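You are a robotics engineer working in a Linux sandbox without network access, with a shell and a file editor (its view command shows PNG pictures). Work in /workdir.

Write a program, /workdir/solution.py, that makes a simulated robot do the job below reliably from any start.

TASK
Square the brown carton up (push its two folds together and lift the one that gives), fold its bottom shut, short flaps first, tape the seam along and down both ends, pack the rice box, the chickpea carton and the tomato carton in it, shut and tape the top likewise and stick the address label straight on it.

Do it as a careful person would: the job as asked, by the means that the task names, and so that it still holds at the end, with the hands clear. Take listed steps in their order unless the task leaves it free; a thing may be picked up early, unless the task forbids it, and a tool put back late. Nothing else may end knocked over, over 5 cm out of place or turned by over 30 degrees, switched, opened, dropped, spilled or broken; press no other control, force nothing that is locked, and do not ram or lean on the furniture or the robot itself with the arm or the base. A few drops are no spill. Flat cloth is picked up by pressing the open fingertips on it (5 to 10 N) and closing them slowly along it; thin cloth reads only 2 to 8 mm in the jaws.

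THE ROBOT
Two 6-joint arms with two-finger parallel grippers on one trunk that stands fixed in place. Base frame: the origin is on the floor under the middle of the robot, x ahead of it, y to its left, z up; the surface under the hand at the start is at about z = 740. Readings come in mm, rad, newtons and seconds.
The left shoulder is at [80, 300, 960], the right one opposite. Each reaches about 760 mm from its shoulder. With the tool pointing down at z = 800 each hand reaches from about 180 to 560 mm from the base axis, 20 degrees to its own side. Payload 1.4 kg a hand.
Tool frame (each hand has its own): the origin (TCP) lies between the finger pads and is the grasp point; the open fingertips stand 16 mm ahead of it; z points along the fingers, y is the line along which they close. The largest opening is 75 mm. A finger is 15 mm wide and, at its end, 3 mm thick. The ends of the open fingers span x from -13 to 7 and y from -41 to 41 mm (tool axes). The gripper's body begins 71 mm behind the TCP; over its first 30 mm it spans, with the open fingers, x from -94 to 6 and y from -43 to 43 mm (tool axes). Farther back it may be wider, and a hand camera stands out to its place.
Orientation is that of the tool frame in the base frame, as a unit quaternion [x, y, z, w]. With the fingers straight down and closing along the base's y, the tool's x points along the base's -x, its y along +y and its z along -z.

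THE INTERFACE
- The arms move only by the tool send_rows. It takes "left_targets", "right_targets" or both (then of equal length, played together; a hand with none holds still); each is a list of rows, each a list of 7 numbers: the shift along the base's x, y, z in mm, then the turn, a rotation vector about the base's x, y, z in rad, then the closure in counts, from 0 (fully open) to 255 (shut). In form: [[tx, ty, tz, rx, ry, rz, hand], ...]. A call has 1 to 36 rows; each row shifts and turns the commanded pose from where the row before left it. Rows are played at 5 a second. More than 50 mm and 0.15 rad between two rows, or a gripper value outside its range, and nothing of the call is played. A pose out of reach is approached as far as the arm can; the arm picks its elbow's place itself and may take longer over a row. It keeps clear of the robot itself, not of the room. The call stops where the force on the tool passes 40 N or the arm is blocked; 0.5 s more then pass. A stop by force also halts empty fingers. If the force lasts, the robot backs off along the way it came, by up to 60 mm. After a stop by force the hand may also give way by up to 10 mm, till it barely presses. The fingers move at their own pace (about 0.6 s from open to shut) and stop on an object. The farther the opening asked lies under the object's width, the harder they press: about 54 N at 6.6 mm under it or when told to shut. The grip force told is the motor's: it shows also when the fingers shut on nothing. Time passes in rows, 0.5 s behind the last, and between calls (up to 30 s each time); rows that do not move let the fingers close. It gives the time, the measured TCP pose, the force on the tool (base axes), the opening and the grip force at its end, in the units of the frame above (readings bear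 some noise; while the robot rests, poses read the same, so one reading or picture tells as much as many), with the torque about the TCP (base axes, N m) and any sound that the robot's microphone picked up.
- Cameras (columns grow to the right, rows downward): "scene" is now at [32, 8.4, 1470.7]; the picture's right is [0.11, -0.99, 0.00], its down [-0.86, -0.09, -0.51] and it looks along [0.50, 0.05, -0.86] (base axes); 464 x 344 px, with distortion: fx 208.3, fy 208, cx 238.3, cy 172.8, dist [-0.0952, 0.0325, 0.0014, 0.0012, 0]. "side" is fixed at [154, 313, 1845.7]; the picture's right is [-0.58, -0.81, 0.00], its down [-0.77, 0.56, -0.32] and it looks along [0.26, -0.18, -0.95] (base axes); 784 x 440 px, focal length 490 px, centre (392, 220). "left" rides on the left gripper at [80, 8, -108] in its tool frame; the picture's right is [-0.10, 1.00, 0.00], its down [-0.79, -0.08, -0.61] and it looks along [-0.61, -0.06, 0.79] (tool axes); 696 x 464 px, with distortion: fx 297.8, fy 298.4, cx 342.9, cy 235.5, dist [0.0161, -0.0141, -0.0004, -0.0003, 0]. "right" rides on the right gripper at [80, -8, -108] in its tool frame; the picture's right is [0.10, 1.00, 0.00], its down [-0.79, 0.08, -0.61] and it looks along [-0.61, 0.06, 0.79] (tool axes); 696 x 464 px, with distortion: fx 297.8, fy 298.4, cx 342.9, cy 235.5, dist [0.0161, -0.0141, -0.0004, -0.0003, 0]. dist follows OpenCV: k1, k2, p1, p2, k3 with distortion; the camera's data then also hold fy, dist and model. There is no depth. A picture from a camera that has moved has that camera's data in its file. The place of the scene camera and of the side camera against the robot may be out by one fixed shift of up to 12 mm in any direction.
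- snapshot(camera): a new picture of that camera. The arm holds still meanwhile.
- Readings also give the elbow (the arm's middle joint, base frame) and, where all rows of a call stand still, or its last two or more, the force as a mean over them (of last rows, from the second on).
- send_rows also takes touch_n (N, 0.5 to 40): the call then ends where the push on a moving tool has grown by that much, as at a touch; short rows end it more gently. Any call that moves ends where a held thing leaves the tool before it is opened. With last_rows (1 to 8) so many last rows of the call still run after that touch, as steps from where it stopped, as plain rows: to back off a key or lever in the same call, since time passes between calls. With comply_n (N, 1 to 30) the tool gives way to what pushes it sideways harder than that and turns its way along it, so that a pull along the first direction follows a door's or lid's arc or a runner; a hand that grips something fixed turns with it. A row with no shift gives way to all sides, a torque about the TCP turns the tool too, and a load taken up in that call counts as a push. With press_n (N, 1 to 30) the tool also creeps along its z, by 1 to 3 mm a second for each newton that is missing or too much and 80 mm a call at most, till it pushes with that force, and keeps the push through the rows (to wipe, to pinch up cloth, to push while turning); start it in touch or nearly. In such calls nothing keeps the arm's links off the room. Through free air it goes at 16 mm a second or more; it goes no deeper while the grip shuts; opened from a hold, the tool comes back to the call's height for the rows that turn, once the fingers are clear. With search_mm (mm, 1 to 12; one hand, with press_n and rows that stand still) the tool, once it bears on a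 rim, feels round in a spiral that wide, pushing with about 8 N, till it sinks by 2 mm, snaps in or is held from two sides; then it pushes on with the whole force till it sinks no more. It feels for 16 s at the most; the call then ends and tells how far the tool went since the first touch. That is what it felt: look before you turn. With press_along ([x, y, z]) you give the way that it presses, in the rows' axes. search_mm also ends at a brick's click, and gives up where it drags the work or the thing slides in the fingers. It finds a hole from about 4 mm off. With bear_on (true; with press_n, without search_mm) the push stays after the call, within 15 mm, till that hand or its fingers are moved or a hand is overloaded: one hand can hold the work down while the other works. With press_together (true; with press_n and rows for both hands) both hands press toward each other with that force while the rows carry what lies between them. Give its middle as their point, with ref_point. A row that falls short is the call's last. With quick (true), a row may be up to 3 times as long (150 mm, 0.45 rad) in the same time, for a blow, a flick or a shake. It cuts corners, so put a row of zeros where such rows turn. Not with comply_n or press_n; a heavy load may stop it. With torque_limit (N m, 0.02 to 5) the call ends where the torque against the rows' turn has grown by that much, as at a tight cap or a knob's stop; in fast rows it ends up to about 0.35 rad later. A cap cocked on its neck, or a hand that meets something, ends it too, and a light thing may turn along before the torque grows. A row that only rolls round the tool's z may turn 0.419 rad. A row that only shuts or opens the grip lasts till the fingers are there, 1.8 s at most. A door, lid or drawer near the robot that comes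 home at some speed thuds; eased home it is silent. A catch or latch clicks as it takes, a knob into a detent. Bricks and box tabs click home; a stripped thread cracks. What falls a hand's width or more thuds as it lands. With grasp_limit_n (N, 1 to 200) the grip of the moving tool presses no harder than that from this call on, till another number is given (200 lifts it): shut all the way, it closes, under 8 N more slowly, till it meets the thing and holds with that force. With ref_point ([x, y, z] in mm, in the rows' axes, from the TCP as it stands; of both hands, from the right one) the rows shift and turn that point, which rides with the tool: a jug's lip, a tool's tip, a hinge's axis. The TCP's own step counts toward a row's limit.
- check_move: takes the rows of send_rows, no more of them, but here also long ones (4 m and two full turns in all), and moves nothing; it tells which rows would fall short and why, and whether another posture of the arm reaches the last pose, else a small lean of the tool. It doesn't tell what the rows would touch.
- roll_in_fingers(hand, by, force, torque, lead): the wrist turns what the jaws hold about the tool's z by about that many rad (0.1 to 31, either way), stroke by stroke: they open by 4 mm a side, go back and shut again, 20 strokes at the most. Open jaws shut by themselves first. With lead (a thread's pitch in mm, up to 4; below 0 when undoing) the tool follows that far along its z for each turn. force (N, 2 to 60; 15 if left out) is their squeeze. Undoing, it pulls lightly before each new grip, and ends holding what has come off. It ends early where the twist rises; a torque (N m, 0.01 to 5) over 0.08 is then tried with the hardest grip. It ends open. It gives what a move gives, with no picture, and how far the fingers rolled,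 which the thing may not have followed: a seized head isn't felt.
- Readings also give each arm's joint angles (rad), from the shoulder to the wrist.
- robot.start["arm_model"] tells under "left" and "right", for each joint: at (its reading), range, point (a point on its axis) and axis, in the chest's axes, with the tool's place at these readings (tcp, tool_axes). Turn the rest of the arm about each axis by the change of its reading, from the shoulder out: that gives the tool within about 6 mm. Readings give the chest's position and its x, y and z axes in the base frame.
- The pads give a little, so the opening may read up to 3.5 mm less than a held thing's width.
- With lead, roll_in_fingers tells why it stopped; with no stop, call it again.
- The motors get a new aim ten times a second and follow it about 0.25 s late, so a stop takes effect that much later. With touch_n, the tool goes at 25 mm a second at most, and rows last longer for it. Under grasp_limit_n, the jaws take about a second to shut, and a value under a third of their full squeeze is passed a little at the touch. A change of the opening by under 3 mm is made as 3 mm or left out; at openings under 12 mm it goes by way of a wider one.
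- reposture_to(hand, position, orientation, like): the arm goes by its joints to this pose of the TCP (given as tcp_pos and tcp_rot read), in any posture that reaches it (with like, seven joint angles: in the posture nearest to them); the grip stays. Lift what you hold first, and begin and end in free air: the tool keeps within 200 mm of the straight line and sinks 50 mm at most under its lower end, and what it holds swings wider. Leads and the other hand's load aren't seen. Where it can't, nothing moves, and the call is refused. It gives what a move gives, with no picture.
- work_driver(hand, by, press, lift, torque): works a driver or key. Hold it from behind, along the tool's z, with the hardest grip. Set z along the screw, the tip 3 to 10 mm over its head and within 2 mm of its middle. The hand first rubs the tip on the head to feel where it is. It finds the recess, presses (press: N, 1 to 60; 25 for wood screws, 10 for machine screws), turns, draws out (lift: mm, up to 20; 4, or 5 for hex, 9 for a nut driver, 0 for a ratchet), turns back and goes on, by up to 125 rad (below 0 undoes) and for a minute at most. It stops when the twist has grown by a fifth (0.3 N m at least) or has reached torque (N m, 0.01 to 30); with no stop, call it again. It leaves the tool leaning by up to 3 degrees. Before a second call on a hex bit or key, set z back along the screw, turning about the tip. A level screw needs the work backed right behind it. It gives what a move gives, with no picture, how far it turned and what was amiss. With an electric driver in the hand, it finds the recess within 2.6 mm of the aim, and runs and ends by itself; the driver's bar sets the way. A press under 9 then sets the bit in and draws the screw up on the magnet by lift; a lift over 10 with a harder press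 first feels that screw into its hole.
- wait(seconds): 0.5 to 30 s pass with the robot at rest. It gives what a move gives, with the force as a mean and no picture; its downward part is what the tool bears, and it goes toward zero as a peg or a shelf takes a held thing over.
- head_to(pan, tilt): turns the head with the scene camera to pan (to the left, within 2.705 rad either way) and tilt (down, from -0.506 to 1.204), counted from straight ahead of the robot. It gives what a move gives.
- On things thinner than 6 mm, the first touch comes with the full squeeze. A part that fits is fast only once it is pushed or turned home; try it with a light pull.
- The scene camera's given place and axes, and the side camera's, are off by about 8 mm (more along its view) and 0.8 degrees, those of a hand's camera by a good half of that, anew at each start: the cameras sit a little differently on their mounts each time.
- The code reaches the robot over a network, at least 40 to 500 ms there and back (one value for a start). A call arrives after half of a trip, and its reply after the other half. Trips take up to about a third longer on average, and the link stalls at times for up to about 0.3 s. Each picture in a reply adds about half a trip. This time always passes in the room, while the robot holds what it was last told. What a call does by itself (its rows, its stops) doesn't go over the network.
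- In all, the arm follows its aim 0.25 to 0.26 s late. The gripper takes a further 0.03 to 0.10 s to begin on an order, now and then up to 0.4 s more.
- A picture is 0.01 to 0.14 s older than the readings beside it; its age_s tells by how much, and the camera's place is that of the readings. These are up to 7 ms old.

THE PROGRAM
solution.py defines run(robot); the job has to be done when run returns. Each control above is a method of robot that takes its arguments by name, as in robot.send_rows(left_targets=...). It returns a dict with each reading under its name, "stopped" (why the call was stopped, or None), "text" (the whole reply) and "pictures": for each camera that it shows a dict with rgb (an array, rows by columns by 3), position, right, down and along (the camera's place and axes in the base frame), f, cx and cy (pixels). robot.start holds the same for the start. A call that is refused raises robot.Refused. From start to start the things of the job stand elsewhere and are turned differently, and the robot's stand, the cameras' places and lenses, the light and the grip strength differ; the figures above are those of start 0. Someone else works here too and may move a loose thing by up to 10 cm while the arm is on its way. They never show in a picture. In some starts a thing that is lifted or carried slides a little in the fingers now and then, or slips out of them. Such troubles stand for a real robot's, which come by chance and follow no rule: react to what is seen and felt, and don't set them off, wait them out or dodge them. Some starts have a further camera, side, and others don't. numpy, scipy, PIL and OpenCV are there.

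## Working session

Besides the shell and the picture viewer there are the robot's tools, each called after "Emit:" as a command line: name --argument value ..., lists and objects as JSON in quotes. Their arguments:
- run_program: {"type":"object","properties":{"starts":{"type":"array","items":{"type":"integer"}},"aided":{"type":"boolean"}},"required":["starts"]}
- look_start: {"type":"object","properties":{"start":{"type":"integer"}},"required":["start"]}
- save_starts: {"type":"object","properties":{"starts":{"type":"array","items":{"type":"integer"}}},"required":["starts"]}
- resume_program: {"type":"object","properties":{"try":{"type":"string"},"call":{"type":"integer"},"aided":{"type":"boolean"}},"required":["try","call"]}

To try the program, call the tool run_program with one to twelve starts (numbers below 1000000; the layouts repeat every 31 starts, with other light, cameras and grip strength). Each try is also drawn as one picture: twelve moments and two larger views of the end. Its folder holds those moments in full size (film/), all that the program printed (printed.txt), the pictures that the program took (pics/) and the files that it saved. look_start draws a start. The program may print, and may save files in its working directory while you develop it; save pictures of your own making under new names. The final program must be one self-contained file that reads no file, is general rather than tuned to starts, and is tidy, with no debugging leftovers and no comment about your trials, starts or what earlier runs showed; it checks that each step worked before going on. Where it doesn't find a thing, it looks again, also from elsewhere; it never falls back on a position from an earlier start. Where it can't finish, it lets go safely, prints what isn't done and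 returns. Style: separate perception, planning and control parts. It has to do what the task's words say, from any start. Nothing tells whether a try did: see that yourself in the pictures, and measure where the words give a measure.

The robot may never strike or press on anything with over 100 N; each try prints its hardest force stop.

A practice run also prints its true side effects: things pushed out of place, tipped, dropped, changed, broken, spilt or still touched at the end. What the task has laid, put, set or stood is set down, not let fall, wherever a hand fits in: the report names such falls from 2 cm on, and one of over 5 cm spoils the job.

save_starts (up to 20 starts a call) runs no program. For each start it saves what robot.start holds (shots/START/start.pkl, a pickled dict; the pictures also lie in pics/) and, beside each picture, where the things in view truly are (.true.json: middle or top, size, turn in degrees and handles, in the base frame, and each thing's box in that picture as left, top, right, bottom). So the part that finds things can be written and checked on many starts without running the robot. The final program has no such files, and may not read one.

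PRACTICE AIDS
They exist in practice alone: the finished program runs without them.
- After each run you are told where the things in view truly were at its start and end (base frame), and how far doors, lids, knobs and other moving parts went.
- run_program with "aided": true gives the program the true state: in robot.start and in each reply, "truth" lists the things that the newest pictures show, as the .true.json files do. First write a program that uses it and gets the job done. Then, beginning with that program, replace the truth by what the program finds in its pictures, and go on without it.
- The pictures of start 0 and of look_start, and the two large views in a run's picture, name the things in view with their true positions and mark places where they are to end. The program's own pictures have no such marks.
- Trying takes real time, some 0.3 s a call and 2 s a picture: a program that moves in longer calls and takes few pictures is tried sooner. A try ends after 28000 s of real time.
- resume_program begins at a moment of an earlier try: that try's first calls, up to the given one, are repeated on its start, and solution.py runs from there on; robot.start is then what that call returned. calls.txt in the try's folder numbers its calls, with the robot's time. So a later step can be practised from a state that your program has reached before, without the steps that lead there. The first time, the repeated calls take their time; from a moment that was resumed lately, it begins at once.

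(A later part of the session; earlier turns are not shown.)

```bash
cd /workdir && sed -n 291,540p src/15_plans.py; cat src/20_control.py
```

```text
        self.fit = min(plans[0].fit, plans[1].fit, Creasing(room.imagined(self.standing), (-22, 90, 174)).fit,
                       clearance(lane, feeder) / 15 + 0.5, (xy[0] - room.edge - 70) / 20)
        sweeps = {hand: spheres_at(hand, plans[0].sweep(hand) + plans[1].sweep(hand), 30).reshape(-1, 4) for hand in HANDS}
        self.keep_clear = np.vstack([self.ZONE, lane, *sweeps.values()])


class Turning(Plan):
    """Where the carton stands bottom up, lies on its side and stands upright when it is turned over in two quarters."""
    PLACES = [(x, y) for y in (0, -30, -60, -90) for x in (500, 480, 460, 440, 520, 540)]

    def __init__(self, room, xy):
        x, y = xy
        self.first = room.carton.but(xy=(max(x - 45, room.edge + 80), y), psi=90, tip=90)
        self.side = self.first.but(xy=xy, tip=180)
        self.upright = self.first.but(xy=(x - 50, y), tip=270)
        self.fit = (x - room.edge - 140) / 20
        for start, goal in ((self.first, self.side), (self.side.but(xy=(x + 15, y)), self.upright), (room.carton, self.first)):
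            if self.fit > 0:
                self.fit = min(self.fit, Carrying(room.imagined(start), goal).fit)


# ---- flaps

def short_flap_path(hand, carton, angles, across=0.0):
    """A closed fingertip takes a short flap through these angles."""
    return [tool_at(along_seam(hand, carton, np.interp(angle, (40, 100, 145, 175), (60, 40, 22, 4)), 10 - across / 5),
                    carton.on_short_flap(SIDE[hand], angle, across, 60)) for angle in angles]


class Creasing(Plan):
    """Closed fingertips fold both short flaps in, from the first angle to the last."""

    def __init__(self, room, angles, right_across=0.0):
        self.paths = {"left": short_flap_path("left", room.carton, angles),
                      "right": short_flap_path("right", room.carton, angles, right_across)}
        self.fit = min(fitness(hand, self.paths[hand], 0, room.boxes("carton")) for hand in HANDS)


class Spreading(Plan):
    """Closed fingertips bend both short flaps outward."""

    def __init__(self, room):
        c, self.carton, self.paths = room.carton, room.carton, {}
        for hand in HANDS:
            R = turn(c.ahead, -SIDE[hand] * 12) @ turn(c.left, -18) @ frame(-EZ, c.left)
            poses = [tool_at(R, c.on_short_flap(SIDE[hand], angle, 0, 62)) for angle in np.linspace(30, -80, 8)]
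            self.paths[hand] = [raised(poses[0], 55)] + poses
        self.fit = min(fitness(hand, self.paths[hand], 0, room.boxes("carton")) for hand in HANDS)


class Folding(Plan):
    """The right fingertips draw the far long flap shut and the left ones push the near one, one after the other.
    A flap is stiffer than the carton's hold on the table, so the other hand has to steady the carton meanwhile."""
    ANGLES, OUT, FORCE = (0, 18, 36, 54, 72, 90), {"left": 66.0, "right": 59.0}, 4.2

    def __init__(self, room, along, holding=None):
        """holding: where the right hand holds a short flap down while the left one begins."""
        self.room, self.carton, self.along = room, room.carton, along
        self.holding = holding and spheres_at("right", [holding], 0)
        self.why = {}  # DEV

        def together(pair):
            fit = min(pair[0][0], pair[1][0])
            return fit if fit <= 0 else min(fit, gap_between(pair[0][2][[1, 5, 7], None], pair[1][2][[1, 5, 7]]).min() / 50)

        pair = self.choose(itertools.product(*(self.options(hand) for hand in HANDS)), together)
        self.paths = {hand: option[1][:2] for hand, option in zip(HANDS, pair)}
        self.arcs = {hand: [pose + ([(self.push(hand, a), TIP)],) for a, pose in zip(self.ANGLES, option[1][2:])]
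                     for hand, option in zip(HANDS, pair)}

    def push(self, hand, angle):
        return (self.carton.ahead * SIDE[hand] * np.cos(np.radians(angle)) - EZ * np.sin(np.radians(angle))) * self.FORCE

    def backstop(self):
        """Waypoints at which the left fingertips on the near wall take up the pull of the right ones."""
        pose = tool_at(self.arcs["left"][0][1], self.carton.point(self.along, -Carton.WIDTH / 2 - 10, self.carton.rim - 12))
        return [pose + ([(-self.push("right", a) * vec(0.7, 0.7, 0), TIP)],) for a in self.ANGLES]

    def options(self, hand):
        choices = itertools.product((-20, 0, 20, 40, 55), (35, 45, 55, 65), (-90, -45, 0, 45, 90))
        return sorted((self.option(hand, *choice) for choice in choices), key=lambda option: -option[0])[:12]

    def option(self, hand, swing, lean, roll):
        """Score, poses and spheres of a path: two poses that lead in, the flap's angles and a way off."""
        c, away = self.room.carton, -SIDE[hand]
        points = [c.on_long_flap(away, a, self.along, self.OUT[hand] - 5 * (a / 90) * (away < 0)) for a in self.ANGLES]
        R = turn(EZ, away * swing) @ leaning(hand, points[0], lean) @ turn(EZ, roll)
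        lead = [c.ahead * 40 + EZ * 45, c.ahead * 40] if away > 0 else [-c.ahead * 40, -c.ahead * 22]
        poses = [tool_at(R, p) for p in [points[0] + d for d in lead] + points + [points[-1] + EZ * 75]]
        margin = reach(hand, poses) / 0.35
        if margin <= 0:
            return margin, poses, None
        s = spheres_at(hand, poses, 0)
        gaps = [clearance(s[:2], [c.long_flap(away, 0)]) * 2, clearance(s, self.room.boxes("carton")),
                clearance(s[:, 2 * len(FINGER):], [c.body()]), clearance(s[2], [c.long_flap(away, 25)]) * 2 + 12]
        if hand == ("right" if self.holding is None else "left"):
            gaps.append(clearance(s[2:-1], [c.long_flap(-away, 0)]) + 8)
        if hand == "left" and self.holding is not None:
            gaps.append(gap_between(s[:5], self.holding).min() / 2)
        self.why[hand, swing, lean, roll] = np.append(margin, np.array(gaps) / 25).round(2)  # DEV
        return min(1.0, margin, min(gaps) / 25), poses, s


# ---- packing

class Packing(Plan):
    """An item's way over a spread short flap and down to its place near the right end, where the left flap misses it."""
    PLACES = {RICE: (1, 0), CHICKPEA: (-1, 0), TOMATO: (0, 42)}  # the side of the carton, and the height of what lies below
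    ALONG, ACROSS, TILT = -33.0, 42.0, 13.0

    def __init__(self, room, name):
        _, self.grasp, *self.choice = self.choose(
            self.options(room, name), lambda o: min(o[0], grasp_fitness(room, name, room.poses[name], o[1])))

    @classmethod
    def options(cls, room, name):
        """For each grasp: its score in the carton, the grasp, the same with the item's ends not told apart, and a pitch."""
        for lean, back in itertools.product((8, 14, 20, 26), (-15, 0, 12)):
            grasp = grasp_from_above((-back, 0, room.sizes[name][2] / 2 - 6), lean)
            fit, pitch = max((cls.inside(room, name, grasp, pitch) - pitch / 1000, pitch) for pitch in (0, 10, 20, 30))
            yield from ((fit, turned(grasp, yaw), grasp, pitch) for yaw in (0, 180))

    @classmethod
    def way(cls, room, name, grasp, pitch):
        """The tool's poses; near a wall the item tilts so that the hand stays clear."""
        c, side, (away, floor) = room.carton, SIDE[HAND_FOR[name]], cls.PLACES[name]
        poses, over = [], 180 - floor
        for along, across, height, nose in ((side * 190, 0, over, pitch), (side * 50, 0, over - 15, pitch),
                                            (cls.ALONG, 0.5, 70, pitch / 2), (cls.ALONG, 1, 45, 0), (cls.ALONG, 1, 0, 0)):
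            R = turn(c.left, -cls.TILT * across * away) @ turn(EZ, heading(-side * c.left)) @ turn(EY, -nose)
            low = np.min(room.parts(name)[0].corners() @ R[2])
            poses.append(compose((c.point(along, across * away * cls.ACROSS, TABLE + 2 * c.BOARD + floor + height - low), R), grasp))
        return poses

    @classmethod
    def inside(cls, room, name, grasp, pitch):
        hand, way = HAND_FOR[name], cls.way(room, name, grasp, pitch)
        spheres, shell = spheres_at(hand, way, 56), room.carton.shell()
        gaps = clearance(spheres[:3], shell), clearance(spheres[3:], shell[1:3] + shell[4:])
        return min(1.0, reach(hand, way) / 0.25, min(gaps) / 15)


def turned(pose, yaw):
    return compose((np.zeros(3), turn(EZ, yaw)), pose)


# ---- tape and label

class Taping(Plan):
    """The gun's roller goes up the right wall, along the seam and down the left wall; the left hand steadies the carton."""
    WALL, TAIL, FIRST_NOSE = Carton.END + ROLLER_RADIUS, 55.0, -18.0
    PLACES = [((462, -112), 95.5), ((480, -100), 98), ((490, -90), 100)]
    ROLLER_IN_TOOL = compose(inverse(TAPING_GRASP), (ROLLER, np.eye(3)))[0]

    def __init__(self, room):
        self.room, self.carton = room, room.carton
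        self.offset = vec(-4, 0, 10)  # where the readings put the roller less where it is: along, across, up
        self.gun = room.spheres(GUN, inverse(TAPING_GRASP))
        self.beside = (-self.WALL - 75, TABLE + ROLLER_RADIUS - self.carton.rim, self.FIRST_NOSE)
        self.level, self.hold = self.beyond_gun()
        self.stops = [(-40, 0), (25, 58), (70, (58 + self.level) / 2), (Carton.END - 14, self.level)]  # along, nose
        first = [self.at(-self.WALL - 20, height, self.FIRST_NOSE) for height in (-self.TAIL, 25)]
        top = [self.at(along, ROLLER_RADIUS, nose) for along, nose in self.stops]
        self.fit = min(self.fit, fitness("right", first + top, 24, room.boxes("carton", GUN), self.gun),
                       reach("right", [self.at(*self.beside)]) / 0.2,
                       reach("left", [self.on_seam(80, 56), self.on_seam(0, 40)]) / 0.2)

    def at(self, along, height, nose, press=(0, 0)):
        """A waypoint by the roller's place, the nose's angle from straight down, and the push to the left and down."""
        c = self.carton
        u = -EZ * np.cos(np.radians(nose)) - c.left * np.sin(np.radians(nose))
        R = np.column_stack([u, np.cross(-c.ahead, u), -c.ahead])
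        gun = tool_at(R, c.point(*(vec(along, 0, c.rim + height) + self.offset)), ROLLER)
        return compose(gun, TAPING_GRASP) + ([(c.left * press[0] - EZ * press[1], self.ROLLER_IN_TOOL)],)

    def roller(self, tool):
        """Where the roller is at a pose of the tool: along, across, up."""
        return self.carton.offsets(tool[0] + tool[1] @ self.ROLLER_IN_TOOL) - self.offset

    def on_seam(self, height, tilt):
        """The open left fingers, one on each long flap."""
        c = self.carton
        return tool_at(along_seam("left", c, tilt, 0), c.point(50, 0, c.rim + height))

    def beyond_gun(self):
        """The nose's angle at the last corner, and the left fingertips on the far flap with the arm passing over the gun."""
        c, guns = self.carton, {}
        for level in (100, 94, 88, 82, 76):
            last = [self.at(Carton.END - 10, 25, level), self.at(self.WALL + 10, -10, level - 4),
                    self.at(self.WALL + 10, -self.TAIL, level - 16)]
            guns[level] = (spheres_at("right", last, 24, self.gun),
                           fitness("right", last, 24, self.room.boxes("carton", GUN), self.gun))

        def pose(along, swing, lean, roll):
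            point = c.point(along, 55, c.rim)
            return tool_at(turn(EZ, swing) @ leaning("left", point, lean) @ turn(EZ, roll), point)

        def score(choice):
            (gun, fit), hold = guns[choice[0]], pose(*choice[1:])
            fit = min(fit, reach("left", [hold, raised(hold, 35)]) / 0.25)
            if fit <= 0:
                return fit
            s = spheres_at("left", [hold], 0)[0]
            return min(fit, clearance(s[2 * len(FINGER):], [c.body()]) / 20, (gap_between(s, gun).min() - 10) / 45)

        choice = self.choose(itertools.product(guns, (-40, -10, 20), (-20, 0), (25, 32, 39, 46), (45, 90)), score)
        self.choice = choice  # DEV
        return choice[0], pose(*choice[1:])


class Labelling(Plan):
    """The left hand pinches the label's free end and lays it on the near half of the top; the right one presses it down."""
    ACROSS, PITCH, DEPTH = -36.0, 30.0, 15.0

    def __init__(self, room):
        self.carton = room.carton
        self.aim_at(room.carton)

        def score(choice):
            self.pitch, self.roll = choice
            taking = [self.taking(room.poses[FEEDER], *at) for at in ((0, 0), (0, 70), (60, 30))]
            return min(fitness("left", taking, 30, room.boxes(FEEDER)),
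                       fitness("left", [self.laying(5), self.laying(90)], 0, room.boxes("carton"))) - self.pitch / 300

        score(self.choose(itertools.product((10, 20, 30, 40), (1, -1)), score))

    def aim_at(self, carton):
        self.place = carton.point(0, self.ACROSS, carton.rim), turn(EZ, heading(-carton.ahead))

    def pinch(self, pitch):
        """The left tool in the label's frame."""
        return tool_at(turn(EX, -pitch) @ frame(EY, EZ * self.roll), EY * (self.DEPTH - LABEL[1] / 2))

    def taking(self, label, back=0.0, height=0.0):
        p, R = compose(label, self.pinch(self.pitch))
        return p - label[1][:, 1] * back + EZ * height, R

    def laying(self, height, back=0.0):
        p, R = compose(self.place, self.pinch(self.PITCH))
        return p + EZ * height + self.carton.left * back, R

    def pressing(self, along, across):
        c = self.carton
        return tool_at(along_seam("right", c, 30, 10), c.point(along, self.ACROSS + across, c.rim))


REST = {h: (vec(230, SIDE[h] * 520, 990), turn(EZ, SIDE[h] * 50) @ frame(vec(0.3, 0, -1), EY)) for h in HANDS}


# ---------------------------------------------------------------- control

class Hands:
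    """Plays paths on both arms. A waypoint is a pose, with a list of (force, tool point) if the tool is to push."""

    def __init__(self, robot, room):
        self.robot, self.room = robot, room
        self.read = robot.start
        self.aim = {h: self.pose(h) for h in HANDS}
        self.goal = dict(self.aim)
        self.closure = {h: 0 for h in HANDS}
        self.weight = {h: [] for h in HANDS}
        self.held = {h: NOTHING for h in HANDS}

    def load(self, hand, spheres=NOTHING, weight=()):
        """Tells what a hand holds: its spheres and its (force, point) in the tool frame."""
        self.held[hand], self.weight[hand] = spheres, list(weight)

    def pose(self, hand):
        return (np.array(self.read[hand + "_tcp_pos"], float),
                Rot.from_quat(self.read[hand + "_tcp_rot"]).as_matrix())

    def tip(self, hand):
        return compose(self.pose(hand), (TIP, np.eye(3)))[0]

    def force(self, hand):
        return np.array(self.read[hand + "_ft_force"], float)

    def opening(self, hand):
        return float(self.read[hand + "_opening"])

    def heard(self):
        """The sounds of the last call."""
        return " ".join(line[6:] for line in self.read["text"].splitlines() if line.startswith("heard"))

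    def set_opening(self, hand, mm):
        """The opening that the next rows of this hand ask for."""
        self.closure[hand] = int(np.clip(round(255 * (1 - mm / 75.0)), 0, 255))

    def command(self, hand, waypoint):
        return ARM[hand].pushing(*waypoint[:2], self.weight[hand] + (waypoint[2] if len(waypoint) > 2 else []))

    def rows(self, paths, speed, spin):
        """Rows for each hand; the hands pass their waypoints together."""
        rows = {h: [] for h in paths}
        at = {h: self.aim[h] for h in paths}
        for k in range(max(len(p) for p in paths.values())):
            steps = {}
            for h, path in paths.items():
                p, R = self.command(h, path[min(k, len(path) - 1)])
                steps[h] = np.concatenate([p - at[h][0], rotvec(R @ at[h][1].T)])
                at[h] = p, R
            n = max(max(np.linalg.norm(s[:3]) / min(speed / 5, 48), np.linalg.norm(s[3:]) / min(spin / 5, 0.145))
                    for s in steps.values())
            n = max(1, int(np.ceil(n - 1e-6)))
            for h, s in steps.items():
                rows[h] += [s / n] * n
        return rows

    def send(self, rows, **options):
        """One call of the robot. True if all rows were played."""
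        self.read = self.robot.send_rows(**options, **{
            h + "_targets": [[float(x) for x in row] + [self.closure[h]] for row in r] for h, r in rows.items()})
        ended = bool(self.read["stopped"]) or "out of reach" in self.read["text"]
        for h, r in rows.items():
            if ended or "press_n" in options:
                self.aim[h] = self.goal[h] = self.pose(h)
            else:
                for row in r:
                    self.aim[h] = self.aim[h][0] + row[:3], Rot.from_rotvec(row[3:]).as_matrix() @ self.aim[h][1]
        self.trace(rows)  # DEV
        for h in HANDS:
            if len(self.held[h]) and (self.opening(h) < 12 or "left the tool" in self.read["text"]):
                self.load(h)
                raise Dropped("the %s hand lost what it held" % h)
        return not ended

    def play(self, paths, speed=200.0, spin=0.7, rest=0, **options):
        """Moves the hands through their waypoints. True if they went all the way."""
        rows = {h: r + [np.zeros(6)] * rest for h, r in self.rows(paths, speed, spin).items()}
        self.goal.update({h: path[-1][:2] for h, path in paths.items()})
        return all(self.send({h: r[first:first + 36] for h, r in rows.items()}, **options)
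                   for first in range(0, len(next(iter(rows.values()))), 36))

    def carry(self, poses, force):
        """Both hands press on what is between them and take it through these poses, one to a row."""
        rows = [np.concatenate([b[0] - a[0], rotvec(b[1] @ a[1].T)]) for a, b in zip(poses, poses[1:])]
        middle = poses[0][0] - self.pose("right")[0]
        return self.send({h: rows for h in HANDS}, press_n=force, press_together=True, ref_point=middle.tolist())

    def go(self, hand, *waypoints, **options):
        return self.play({hand: list(waypoints)}, **options)

    def shift(self, hand, d, **options):
        return self.go(hand, (self.goal[hand][0] + d, self.goal[hand][1]), **options)

    def bear(self, hand, pose, force):
        """Presses the fingertips down on what lies at about that pose, whatever its height."""
        for _ in range(2):
            self.go(hand, pressed(pose, force), speed=60, rest=1)
            pose = raised(pose, self.tip(hand)[2] - (pose[0] + pose[1] @ TIP)[2])

    def grip(self, hand, mm, rest=3, **options):
        """Opens or shuts the fingers where they are; gives the opening."""
        self.set_opening(hand, mm)
        self.send({hand: [np.zeros(6)] * (rest + 1)}, **options)
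        return self.opening(hand)

    def settle(self, *hands):
        """In free air: lets the next rows make up what the tool lies off its goal."""
        for h in hands:
            self.aim[h] = self.command(h, self.pose(h))

    def trim(self, hand, normal):
        """In touch: lets the next rows make up what the tool lies off its goal, but for the way along the normal."""
        (p, R), (aim_p, aim_R), (goal_p, goal_R) = self.pose(hand), self.aim[hand], self.goal[hand]
        off = p - goal_p
        self.aim[hand] = aim_p + off - normal * (off @ normal), R @ goal_R.T @ aim_R

    def spheres(self, hand):
        return spheres_at(hand, [self.pose(hand)], self.opening(hand), self.held[hand])[0]

    def move(self, hand, pose, *without):
        """Takes a hand to a pose on a path that is clear of the room, but for the named things."""
        other = HANDS[hand == "left"]
        opening = max(self.opening(hand), 75 * (1 - self.closure[hand] / 255))
        for _ in range(2):
            q = route(hand, ARM[hand].joints(self.pose(hand)), ARM[hand].joints(pose), opening, self.held[hand],
                      self.room.boxes(*without), self.spheres(other))
            if q is None:
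                raise Failure("no free way for the %s hand" % hand)
            through = self.play({hand: thinned(list(zip(*ARM[hand].place(q[:-1]))) + [pose])}, speed=240.0)
            self.settle(hand)
            if through or np.linalg.norm(self.pose(hand)[0] - pose[0]) < 12:
                self.goal[hand] = pose
                return
        raise Failure("the %s hand was held up on its way" % hand)

    def picture(self, camera):
        reply = self.robot.snapshot(camera=camera)
        self.seen(camera, reply)  # DEV
        return reply["pictures"][camera]


def thinned(poses):
    """Leaves out poses that are less than a row apart."""
    kept = [poses[0]]
    for pose, after in zip(poses[1:], poses[2:]):
        if np.linalg.norm(after[0] - kept[-1][0]) > 46 or np.linalg.norm(rotvec(after[1] @ kept[-1][1].T)) > 0.135:
            kept.append(pose)
    return kept + poses[1:][-1:]
```

```bash
cd /workdir && sed -n 1,260p src/30_job.py
```

```text
# ---------------------------------------------------------------- control: the steps of the job

class Job:
    """Each step looks first at what is there, so that it can be tried again."""

    def __init__(self, robot):
        self.room = Room()
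        self.hands = Hands(robot, self.room)
        self.eyes = Eyes(self.hands, self.room)
        self.holding = {}  # hand: the thing's name, the grasp and where the thing was taken
        self.gun_home = self.workplace = self.turning = None

    def steps(self):
        return [("find the things", self.survey),
                ("make room", self.make_room),
                ("square the carton", self.square),
                ("stand it bottom up", self.stand),
                ("fold the short bottom flaps", self.fold_short),
                ("fold the long bottom flaps", self.fold_long),
                ("tape the bottom", self.tape),
                ("turn the carton over", self.turn_over),
                ("spread the short top flaps", self.spread),
                *[("pack the " + name, lambda name=name: self.pack(name)) for name in ITEMS],
                ("shut the top", self.shut_top),
                ("tape the top", self.tape),
                ("stick the label on", self.label),
                ("put the tape gun back", self.return_gun)]

    def persist(self, step, tries=3):
        for left in reversed(range(tries)):
            try:
                return step()
            except (Failure, self.hands.robot.Refused) as failure:
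                print('!!!', repr(failure))  # DEV
                if not left:
                    raise
                self.let_go()

    def let_go(self):
        """Puts back what the hands hold, takes them away, and finds what fell from them."""
        for hand in HANDS:
            if len(self.hands.held[hand]):
                self.put(hand, self.holding[hand][2])
        self.rest(*HANDS)
        while self.holding:
            name, _, self.room.poses[name] = self.holding.popitem()[1]
            self.eyes.find(name)

    def rest(self, *hands):
        for hand in hands:
            if np.linalg.norm(self.hands.pose(hand)[0] - REST[hand][0]) > 30:
                self.hands.settle(hand)
                self.hands.move(hand, REST[hand])

    def survey(self):
        self.rest(*HANDS)
        self.eyes.survey()
        self.gun_home = self.room.poses[GUN]

    # ---- things in one hand

    def pick(self, name, planner):
        """Takes a thing by the grasp of a plan, which is made anew if the thing is not where it was. Gives the plan."""
        H, room, hand = self.hands, self.room, HAND_FOR[name]
        H.set_opening(hand, 60 if name == GUN else 75)
        for _ in range(3):
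            plan = planner().checked()
            H.move(hand, raised(compose(room.poses[name], plan.grasp), 75))
            seen = self.eyes.close_up(hand, name)
            if seen is not None:
                break
            self.rest(hand)
            self.eyes.find(name)
        else:
            raise Failure("the %s is not under the hand" % name)
        H.go(hand, raised(compose(seen, plan.grasp), 45), speed=120, rest=1)
        H.settle(hand)
        tool = compose(self.eyes.close_up(hand, name) or seen, plan.grasp)
        reached = H.go(hand, raised(tool, 35), tool, speed=80, rest=1)
        if not reached or H.grip(hand, 0, rest=4, grasp_limit_n=200 if name == GUN else 20) < 15:
            H.grip(hand, 75)
            H.go(hand, raised(tool, 75))
            raise Failure("the %s is not in the fingers" % name)
        self.holding[hand] = name, plan.grasp, room.poses.pop(name)
        p, R = inverse(plan.grasp)
        H.load(hand, room.spheres(name, (p, R)), [(EZ * GUN_WEIGHT, p + R @ GUN_MASS_CENTRE) if name == GUN else (EZ * 2.5, p)])
        H.go(hand, raised(tool, 70), speed=120)
        return plan

    def set_down(self, hand, tool, opening):
        """Lowers what the hand holds till it rests, and opens. Gives how far over that tool pose it came to rest."""
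        H = self.hands
        H.go(hand, raised(tool, 12), speed=120, rest=1)
        H.settle(hand)
        H.go(hand, raised(tool, -16), touch_n=4)
        height = H.pose(hand)[0][2] - tool[0][2]
        H.load(hand)
        H.set_opening(hand, opening)
        H.go(hand, H.pose(hand), rest=3)
        del self.holding[hand]
        return height

    def put(self, hand, place):
        H, (name, grasp, _) = self.hands, self.holding[hand]
        tool = compose(place, grasp)
        H.move(hand, raised(tool, 65))
        self.set_down(hand, tool, 60 if name == GUN else 75)
        self.room.poses[name] = place
        H.go(hand, raised(tool, 75), speed=150)
        H.settle(hand)

    def relocate(self, name, planner):
        self.put(HAND_FOR[name], self.pick(name, planner).place)
        self.rest(HAND_FOR[name])
        self.eyes.find(name)

    def clear_away(self, name, keep_clear):
        room = self.room
        if clearance(keep_clear, [part.moved(room.poses[name]) for part in room.parts(name)]) < 12:
            self.relocate(name, lambda: parking(room, name, keep_clear, for_now=True))

    def make_room(self):
        room = self.room
        self.workplace = fittest((Workplace(room, *place) for place in Workplace.PLACES), 0.5).checked()
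        print('   workplace', np.append(self.workplace.flat.centre[:2], self.workplace.flat.psi))  # DEV
        keep_clear = self.workplace.keep_clear
        self.clear_away(CHICKPEA, keep_clear)
        self.clear_away(RICE, keep_clear)
        try:
            for_gun = parking(room, GUN, keep_clear).place
        except Failure:
            for_gun = parking(room.imagined(room.carton, TOMATO), GUN, keep_clear, for_now=True).place
        self.clear_away(TOMATO, np.vstack([keep_clear, room.spheres(GUN, for_gun) + vec(0, 0, 0, 20)]))
        self.clear_away(GUN, keep_clear)

    def ready(self, name):
        """Looks for a thing and, if it cannot be taken there as it is needed, lays it where it can."""
        room = self.room
        self.eyes.find(name)
        if max(grasp_fitness(room, name, room.poses[name], grasp) for grasp in working_grasps(room, name)) < 0.15:
            self.relocate(name, lambda: parking(room, name, Workplace.ZONE))

    def return_gun(self):
        room = self.room
        for shift in range(0, 200, 20):
            place = room.carton.but(xy=room.carton.centre + EY * shift, psi=90 if shift else room.carton.psi)
            if clearance(room.spheres(GUN, self.gun_home), place.parts()) > 35:
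                break
        self.bring(place)
        self.rest(*HANDS)
        self.eyes.find(GUN)
        self.relocate(GUN, lambda: Moving(room, GUN, self.gun_home))

    # ---- the carton

    def approach(self, planner):
        """Takes the hands to where a plan for the carton begins; plans anew if the carton is not where it was."""
        H = self.hands
        for _ in range(4):
            plan, before = planner().checked(), self.room.carton
            for hand in HANDS:
                H.set_opening(hand, plan.opening)
                H.move(hand, plan.paths[hand][0])
            if self.eyes.find_carton().distance(before) < 10:
                return plan
        raise Failure("the carton does not stay in its place")

    def touch_down(self, hand, pose):
        """Brings a fingertip down on what lies at that pose; gives how much higher its readings are there."""
        H = self.hands
        H.go(hand, raised(pose, 20), speed=120, rest=1)
        H.settle(hand)
        H.go(hand, raised(pose, -22), touch_n=4)
        return H.pose(hand)[0][2] - pose[0][2]

    def drag(self, goal):
        H = self.hands
        paths = self.approach(lambda: Dragging(self.room, goal)).paths
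        level = {h: self.touch_down(h, paths[h][1]) for h in HANDS}
        print('   level', level)  # DEV
        H.play({h: [pressed(raised(pose, level[h]), 6) for pose in paths[h][1:-1]] for h in HANDS}, speed=60, rest=1)
        H.play({h: paths[h][-1:] for h in HANDS}, speed=120)
        H.settle(*HANDS)
        self.eyes.find_carton(goal)

    def square(self):
        H, room = self.hands, self.room
        for _ in range(3):
            if self.eyes.find_carton().distance(self.workplace.flat) > 25:
                self.drag(self.workplace.flat)
            else:
                break
        plan = self.approach(lambda: Squaring(room))
        left = plan.carton.left
        H.set_opening("right", 5)
        self.touch_down("left", plan.outside("left"))
        level = self.touch_down("right", plan.outside("right"))
        H.go("right", raised(plan.outside("right"), level + 2.5))
        H.shift("right", left * (2 * plan.OUTSIDE + 30), touch_n=4)
        drift = {h: H.tip(h) - plan.fold(h, 0) for h in HANDS}
        print('   drift', drift, level, 'span', np.linalg.norm(H.tip('left') - H.tip('right')))  # DEV

        def squeeze(*steps, **options):
            H.play({h: [plan.squeezing(h, drift[h], *step) for step in steps] for h in HANDS}, **options)
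            print('   span %.1f' % np.linalg.norm(H.tip("left") - H.tip("right")))  # DEV

        for step in ((3, 6), (8, 10), (13, 14), (18, 19)):
            squeeze(step, speed=40, rest=1)
        squeeze((20, 6), (30, 5), (45, 5), speed=70)
        squeeze((60, 4), (75, 4), (90, 4), speed=70)
        H.go("right", plan.bending(drift["right"], 90, 7), speed=30)
        p, R = H.pose("left")
        H.go("left", (p + EZ * 8, R), (p + left * 40 + EZ * 60, R), speed=120)
        room.carton = plan.carton.but(flat=False)
        self.rest("left")
        H.go("right", *[plan.bending(drift["right"], *step) for step in ((100, 7), (110, 6), (120, 5), (plan.BEYOND, 4))],
             speed=60, rest=2)
        H.go("right", *[plan.bending(drift["right"], *step) for step in ((120, 4), (110, 4), (100, 3), (97, 0, 15))], speed=60)
        H.shift("right", EZ * 30 - left * 60, speed=100)
        H.settle("right")
        self.eyes.find_carton()

    def transfer(self, planner):
        """Clamps the carton between the hands and takes it to the plan's goal."""
        H, plan = self.hands, self.approach(planner)
        start, end = plan.ends
        H.play(plan.paths, speed=60)
        H.carry([start] * 8 + [raised(start, 7)] + plan.way + [raised(end, k) for k in (4, 0, -2, -4)], plan.force)
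        H.play({h: [plan.at(h, raised(end, -4), 6), plan.at(h, end, plan.OUTSIDE + 12)] for h in HANDS}, speed=40)
        H.settle(*HANDS)
        self.eyes.find_carton(plan.goal)

    def bring(self, goal, within=22.0):
        for _ in range(2):
            if self.room.carton.distance(goal) > within:
                self.transfer(lambda: Carrying(self.room, goal))

    def bring_for(self, planner, places, enough):
        """Leaves the carton where it is if a plan fits there, or else brings it to the first place where one does."""
        room = self.room
        cartons = [room.carton] + [room.carton.but(xy=xy, psi=psi) for xy, psi in places if xy[0] > room.edge + 65]
        self.bring(fittest((planner(room.imagined(carton)) for carton in cartons), enough).carton)

    def stand(self):
        self.transfer(lambda: Standing(self.room, self.workplace.standing))

    def turn_over(self):
        room = self.room
        if room.carton.tip == 90:
            self.turning = fittest((Turning(room, xy) for xy in Turning.PLACES), 0.55).checked()
            self.bring(self.turning.first, 30)
            self.transfer(lambda: Carrying(room, self.turning.side))
        if room.carton.tip == 180:
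            self.transfer(lambda: Carrying(room, self.turning.upright))

    # ---- flaps

    def fold_short(self):
```

```bash
cd /workdir && sed -n 261,500p src/30_job.py; cat src/40_run.py
```

```text
        H = self.hands
        paths = self.approach(lambda: Creasing(self.room, np.linspace(-22, 174, 12))).paths
        H.play(paths, speed=80, rest=2)
        H.play({h: paths[h][-2:3:-2] + [raised(paths[h][2], 50)] for h in HANDS}, speed=120)
        H.settle(*HANDS)
        self.eyes.find_carton()

    def fold_long(self):
        H = self.hands
        self.bring_for(lambda room: Folding(room, -65), [((x, 0), 90) for x in (435, 415, 455, 470)], 0.35)
        plan = self.approach(lambda: Folding(self.room, -65))
        H.play({"left": [plan.paths["left"][1], plan.backstop()[-1]], "right": plan.paths["right"]}, speed=90)
        H.play({"left": plan.backstop(), "right": plan.arcs["right"]}, speed=70)
        self.eyes.peek()  # DEV
        H.bear("right", plan.arcs["right"][-1], 13)
        self.eyes.peek()  # DEV
        H.go("left", plan.paths["left"][1], *plan.arcs["left"], speed=70, rest=1)
        self.eyes.peek()  # DEV
        self.leave_flaps(plan)

    def leave_flaps(self, plan):
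        H = self.hands
        H.play({h: [plan.arcs[h][-1], raised(plan.arcs[h][-1], 75)] for h in HANDS}, speed=120)
        H.settle(*HANDS)
        self.eyes.find_carton(self.room.carton.but(folded=True))

    def spread(self):
        H, room = self.hands, self.room
        self.bring(room.carton.but(xy=(max(450, room.edge + 70), 0), psi=90))
        paths = self.approach(lambda: Spreading(room)).paths
        H.play(paths, speed=90, rest=1)
        H.play({h: [raised(paths[h][-2], 20), raised(paths[h][-3], 70)] for h in HANDS}, speed=120)
        H.settle(*HANDS)
        room.carton = room.carton.but(spread=40.0)
        self.rest(*HANDS)

    def shut_top(self):
        """The items leave room to crease the left short flap only; the right one is held till a long flap covers it."""
        H, room = self.hands, self.room
        paths = self.approach(lambda: Creasing(room, np.linspace(-65, 85, 9), 28)).paths
        c = room.carton
        hold, deep = short_flap_path("right", c, [97], 28)[0], short_flap_path("left", c, np.linspace(100, 172, 6))
        plan = Folding(room, -25, hold).checked()
        H.play(paths, speed=90)
        H.go("right", hold, speed=50)
        H.bear("right", hold, 13)
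        self.eyes.peek()  # DEV
        H.go("left", *deep, speed=70, rest=2)
        H.go("left", *deep[::-1], raised(short_flap_path("left", c, [60])[0], 70), speed=120)
        H.settle("left")
        room.carton = c.but(spread=0.0)
        H.move("left", plan.paths["left"][0])
        self.eyes.peek()  # DEV
        H.go("left", *plan.arcs["left"][:1], speed=70)  # DEV
        self.eyes.peek()  # DEV
        H.go("left", *plan.arcs["left"][:2], speed=70)  # DEV
        self.eyes.peek()  # DEV
        H.go("left", *plan.arcs["left"][2:3], speed=70)
        self.eyes.peek()  # DEV
        H.go("right", hold, (hold[0] - hold[1][:, 2] * 140, hold[1]), speed=140)
        H.settle("right")
        H.go("left", *plan.arcs["left"][3:], speed=70)
        H.bear("left", plan.arcs["left"][-1], 13)
        self.eyes.peek()  # DEV
        H.move("right", plan.paths["right"][0])
        H.go("right", plan.paths["right"][1], *plan.arcs["right"], speed=70, rest=1)
        self.eyes.peek()  # DEV
        self.leave_flaps(plan)

    # ---- packing

    def pack(self, name):
        H, room, hand = self.hands, self.room, HAND_FOR[name]
        self.ready(name)
        choice = self.pick(name, lambda: Packing(room, name)).choice
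        self.eyes.find_carton()
        way = Packing.way(room, name, *choice)
        H.move(hand, way[0])
        H.go(hand, *way[1:-1], speed=110)
        height = self.set_down(hand, way[-1], H.opening(hand) + 8)
        print('   rests', height)  # DEV
        H.go(hand, *way[-2:0:-1], speed=120)
        H.settle(hand)
        self.eyes.see_packed(hand, name)
        if name != RICE:
            self.rest(hand)

    # ---- tape and label

    def tape(self):
        H, room = self.hands, self.room
        self.bring_for(Taping, Taping.PLACES, 0.5)
        self.rest(*HANDS)
        self.ready(GUN)
        self.pick(GUN, lambda: Taking(room, GUN, TAPING_GRASP))
        self.eyes.find_carton()
        strip = Strip(H, self.eyes, Taping(room).checked())
        strip.begin()
        strip.first_half()
        strip.second_half()
        strip.cut()
        self.put("right", self.holding["right"][2])
        self.rest("right")
        self.eyes.find_carton()
        self.eyes.find(GUN)

    def take_label(self, plan):
        H = self.hands
        H.set_opening("left", 26)
        H.move("left", plan.taking(self.room.poses[FEEDER], 60, 30))
        label = self.eyes.close_up("left", FEEDER)
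        if label is None:
            raise Failure("the label is not before the hand")
        H.go("left", plan.taking(label, 35), speed=80, rest=1)
        H.settle("left")
        label = self.eyes.close_up("left", FEEDER) or label
        for back in (0, 5, 9):
            H.go("left", plan.taking(label, back), speed=50, rest=1)
            if H.grip("left", 0, grasp_limit_n=20) < 2:
                break
            H.grip("left", 26)
        H.go("left", plan.taking(label, back, 25), speed=30)
        H.go("left", plan.taking(label, back, 90), speed=60)
        H.picture("left")  # DEV
        H.picture("scene")  # DEV

    def label(self):
        H, room = self.hands, self.room
        self.eyes.find(FEEDER)
        plan = Labelling(room).checked()
        self.take_label(plan)
        H.move("left", plan.laying(100))
        H.go("left", plan.laying(70, -13), speed=60, rest=1)
        H.settle("left")
        plan.aim_at(self.eyes.close_up("left", "carton") or room.carton)
        H.go("left", *[plan.laying(z, -13 * min(z / 48, 1) ** 2) for z in (60, 45, 30, 15, 6)], speed=40)
        H.picture("scene")  # DEV
        H.set_opening("right", 0)
        H.move("right", raised(plan.pressing(-35, 0), 40))
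        level = self.touch_down("right", plan.pressing(-35, 0))
        H.go("right", pressed(raised(plan.pressing(-35, 0), level), 5), speed=40)
        H.grip("left", 14)
        H.go("left", plan.laying(8, 30), speed=20)
        H.go("left", plan.laying(40, 80), speed=80)
        self.rest("left")
        H.picture("scene")  # DEV
        for spot in ((-42, 22), (-42, -22), (0, -22), (0, 22), (42, 22), (42, -22)):
            H.shift("right", EZ * 22, speed=100)
            H.go("right", raised(plan.pressing(*spot), level + 12), speed=100)
            H.go("right", raised(plan.pressing(*spot), level - 12), touch_n=4)
            H.goal["right"] = H.pose("right")
        H.shift("right", EZ * 50, speed=100)
        self.rest("right")
        self.eyes.find_carton()


class Strip:
    """Lays one strip of tape with the gun that the right hand holds."""
    FORCE = 7.0

    def __init__(self, hands, eyes, plan):
        self.hands, self.eyes, self.plan = hands, eyes, plan

    def roll(self, *steps, **options):
        self.hands.go("right", *[self.plan.at(*step) for step in steps], **options)
        roller(self, self.plan)  # DEV

    def correct(self, axis, along, height):
        """Corrects the roller's readings on one axis by the place where it is known to touch."""
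        self.plan.offset[axis] += (self.plan.roller(self.hands.pose("right")) - vec(along, 0, height))[axis]

    def feel(self, axis, *steps):
        self.roll(*steps, speed=30, rest=1)
        self.correct(axis, *steps[-1][:2])

    def begin(self):
        """Finds the roller's height on the table, holds the long flaps down and sets the roller in line with the seam."""
        H, plan = self.hands, self.plan
        along, height, nose = plan.beside
        H.move("right", plan.at(along, height + 60, nose)[:2])
        self.roll((along, height + 18, nose), speed=80, rest=1)
        H.settle("right")
        self.roll((along, height - 20, nose), touch_n=4)
        self.correct(2, along, height)
        H.picture("scene")  # DEV
        self.roll((along, height + 30, nose), (-plan.WALL - 45, 10, nose), speed=100)
        H.set_opening("left", 75)
        H.move("left", plan.on_seam(80, 56))
        H.go("left", plan.on_seam(48, 47), *[pressed(plan.on_seam(z, tilt), force) for z, tilt, force in
                                             ((25, 42, 4), (2, 40, 10), (0, 40, 13))], speed=50, rest=1)
        self.roll((-plan.WALL - 12, ROLLER_RADIUS + 12, nose), speed=80, rest=1)
        self.eyes.find_roller(plan, "left")

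    def first_half(self):
        H, plan, force, r = self.hands, self.plan, self.FORCE, ROLLER_RADIUS
        wall, tail, nose, corner = -plan.WALL, -plan.TAIL, plan.FIRST_NOSE, -Carton.END + 9
        self.roll((wall - 22, 0, nose), (wall - 22, tail, nose), speed=80, rest=1)
        self.feel(0, (wall, tail, nose, (force, 0)))
        self.roll((wall, tail, nose, (force, 0)), (wall, -12, nose, (force, 0)), speed=22)
        self.feel(2, (wall, -6, nose, (4, 0)), (wall, -2, nose, (1, 0)), (wall, r + 3, nose), (corner, r + 3, nose),
                  (corner, r, nose, (0, force)))
        H.picture("left")  # DEV
        self.roll((corner, r, nose, (0, force)), (plan.stops[0][0], r, plan.stops[0][1], (0, force)), speed=40)
        H.picture("left")  # DEV
        H.go("left", plan.on_seam(5, 40), plan.on_seam(60, 50), speed=100)
        H.picture("left")  # DEV
        H.settle("left")
        H.room.carton = plan.carton.but(shut=1 if plan.carton.tip == 90 else 2, folded=False)
        H.move("left", REST["left"])

    def second_half(self):
        H, plan, force, r = self.hands, self.plan, self.FORCE, ROLLER_RADIUS
        end, wall, level = Carton.END, plan.WALL, plan.level
        for along, nose in plan.stops[1:-1]:
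            self.roll((along, r, nose, (0, force - 1)), speed=60)
            self.eyes.find_roller(plan, "scene")
        self.feel(2, (plan.stops[-1][0], r, level, (0, force - 1)))
        H.picture("scene")  # DEV
        H.set_opening("left", 0)
        H.move("left", raised(plan.hold, 35))
        H.go("left", plan.hold, pressed(plan.hold, 15), speed=50, rest=1)
        self.roll((end - 6, r, level, (0, force - 1)), speed=30)
        self.feel(0, (end - 4, r, level, (0, 1)), (wall + 4, r + 2, level), (wall + 8, -10, level - 4),
                  (wall, -10, level - 4, (-force, 0)))
        self.roll((wall, -10, level - 4, (-force, 0)), (wall, -plan.TAIL, level - 16, (-force, 0)), speed=22)
        self.roll((wall + 10, -plan.TAIL, level - 16), speed=40)
        H.go("left", plan.hold, raised(plan.hold, 35), speed=100)
        H.settle("left")
        H.move("left", REST["left"])

    def cut(self):
        """Drawn away from the wall, the tape parts at the blade."""
        wall, tail = self.plan.WALL, self.plan.TAIL
        self.roll((wall + 20, -tail, 50), (wall + 60, 20 - tail, 35), (wall + 60, 70, 20), speed=120)
        self.hands.settle("right")


def run(robot):
    job = Job(robot)
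    steps = job.steps()
    for k, (_, step) in enumerate(steps):
        try:
            job.persist(step)
        except (Failure, robot.Refused) as failure:
            print("Not done: %s (%s)." % ("; ".join(name for name, _ in steps[k:]), failure))
            break
    try:
        job.let_go()
    except (Failure, robot.Refused) as failure:
        print("The hands may not be clear (%s)." % failure)
```

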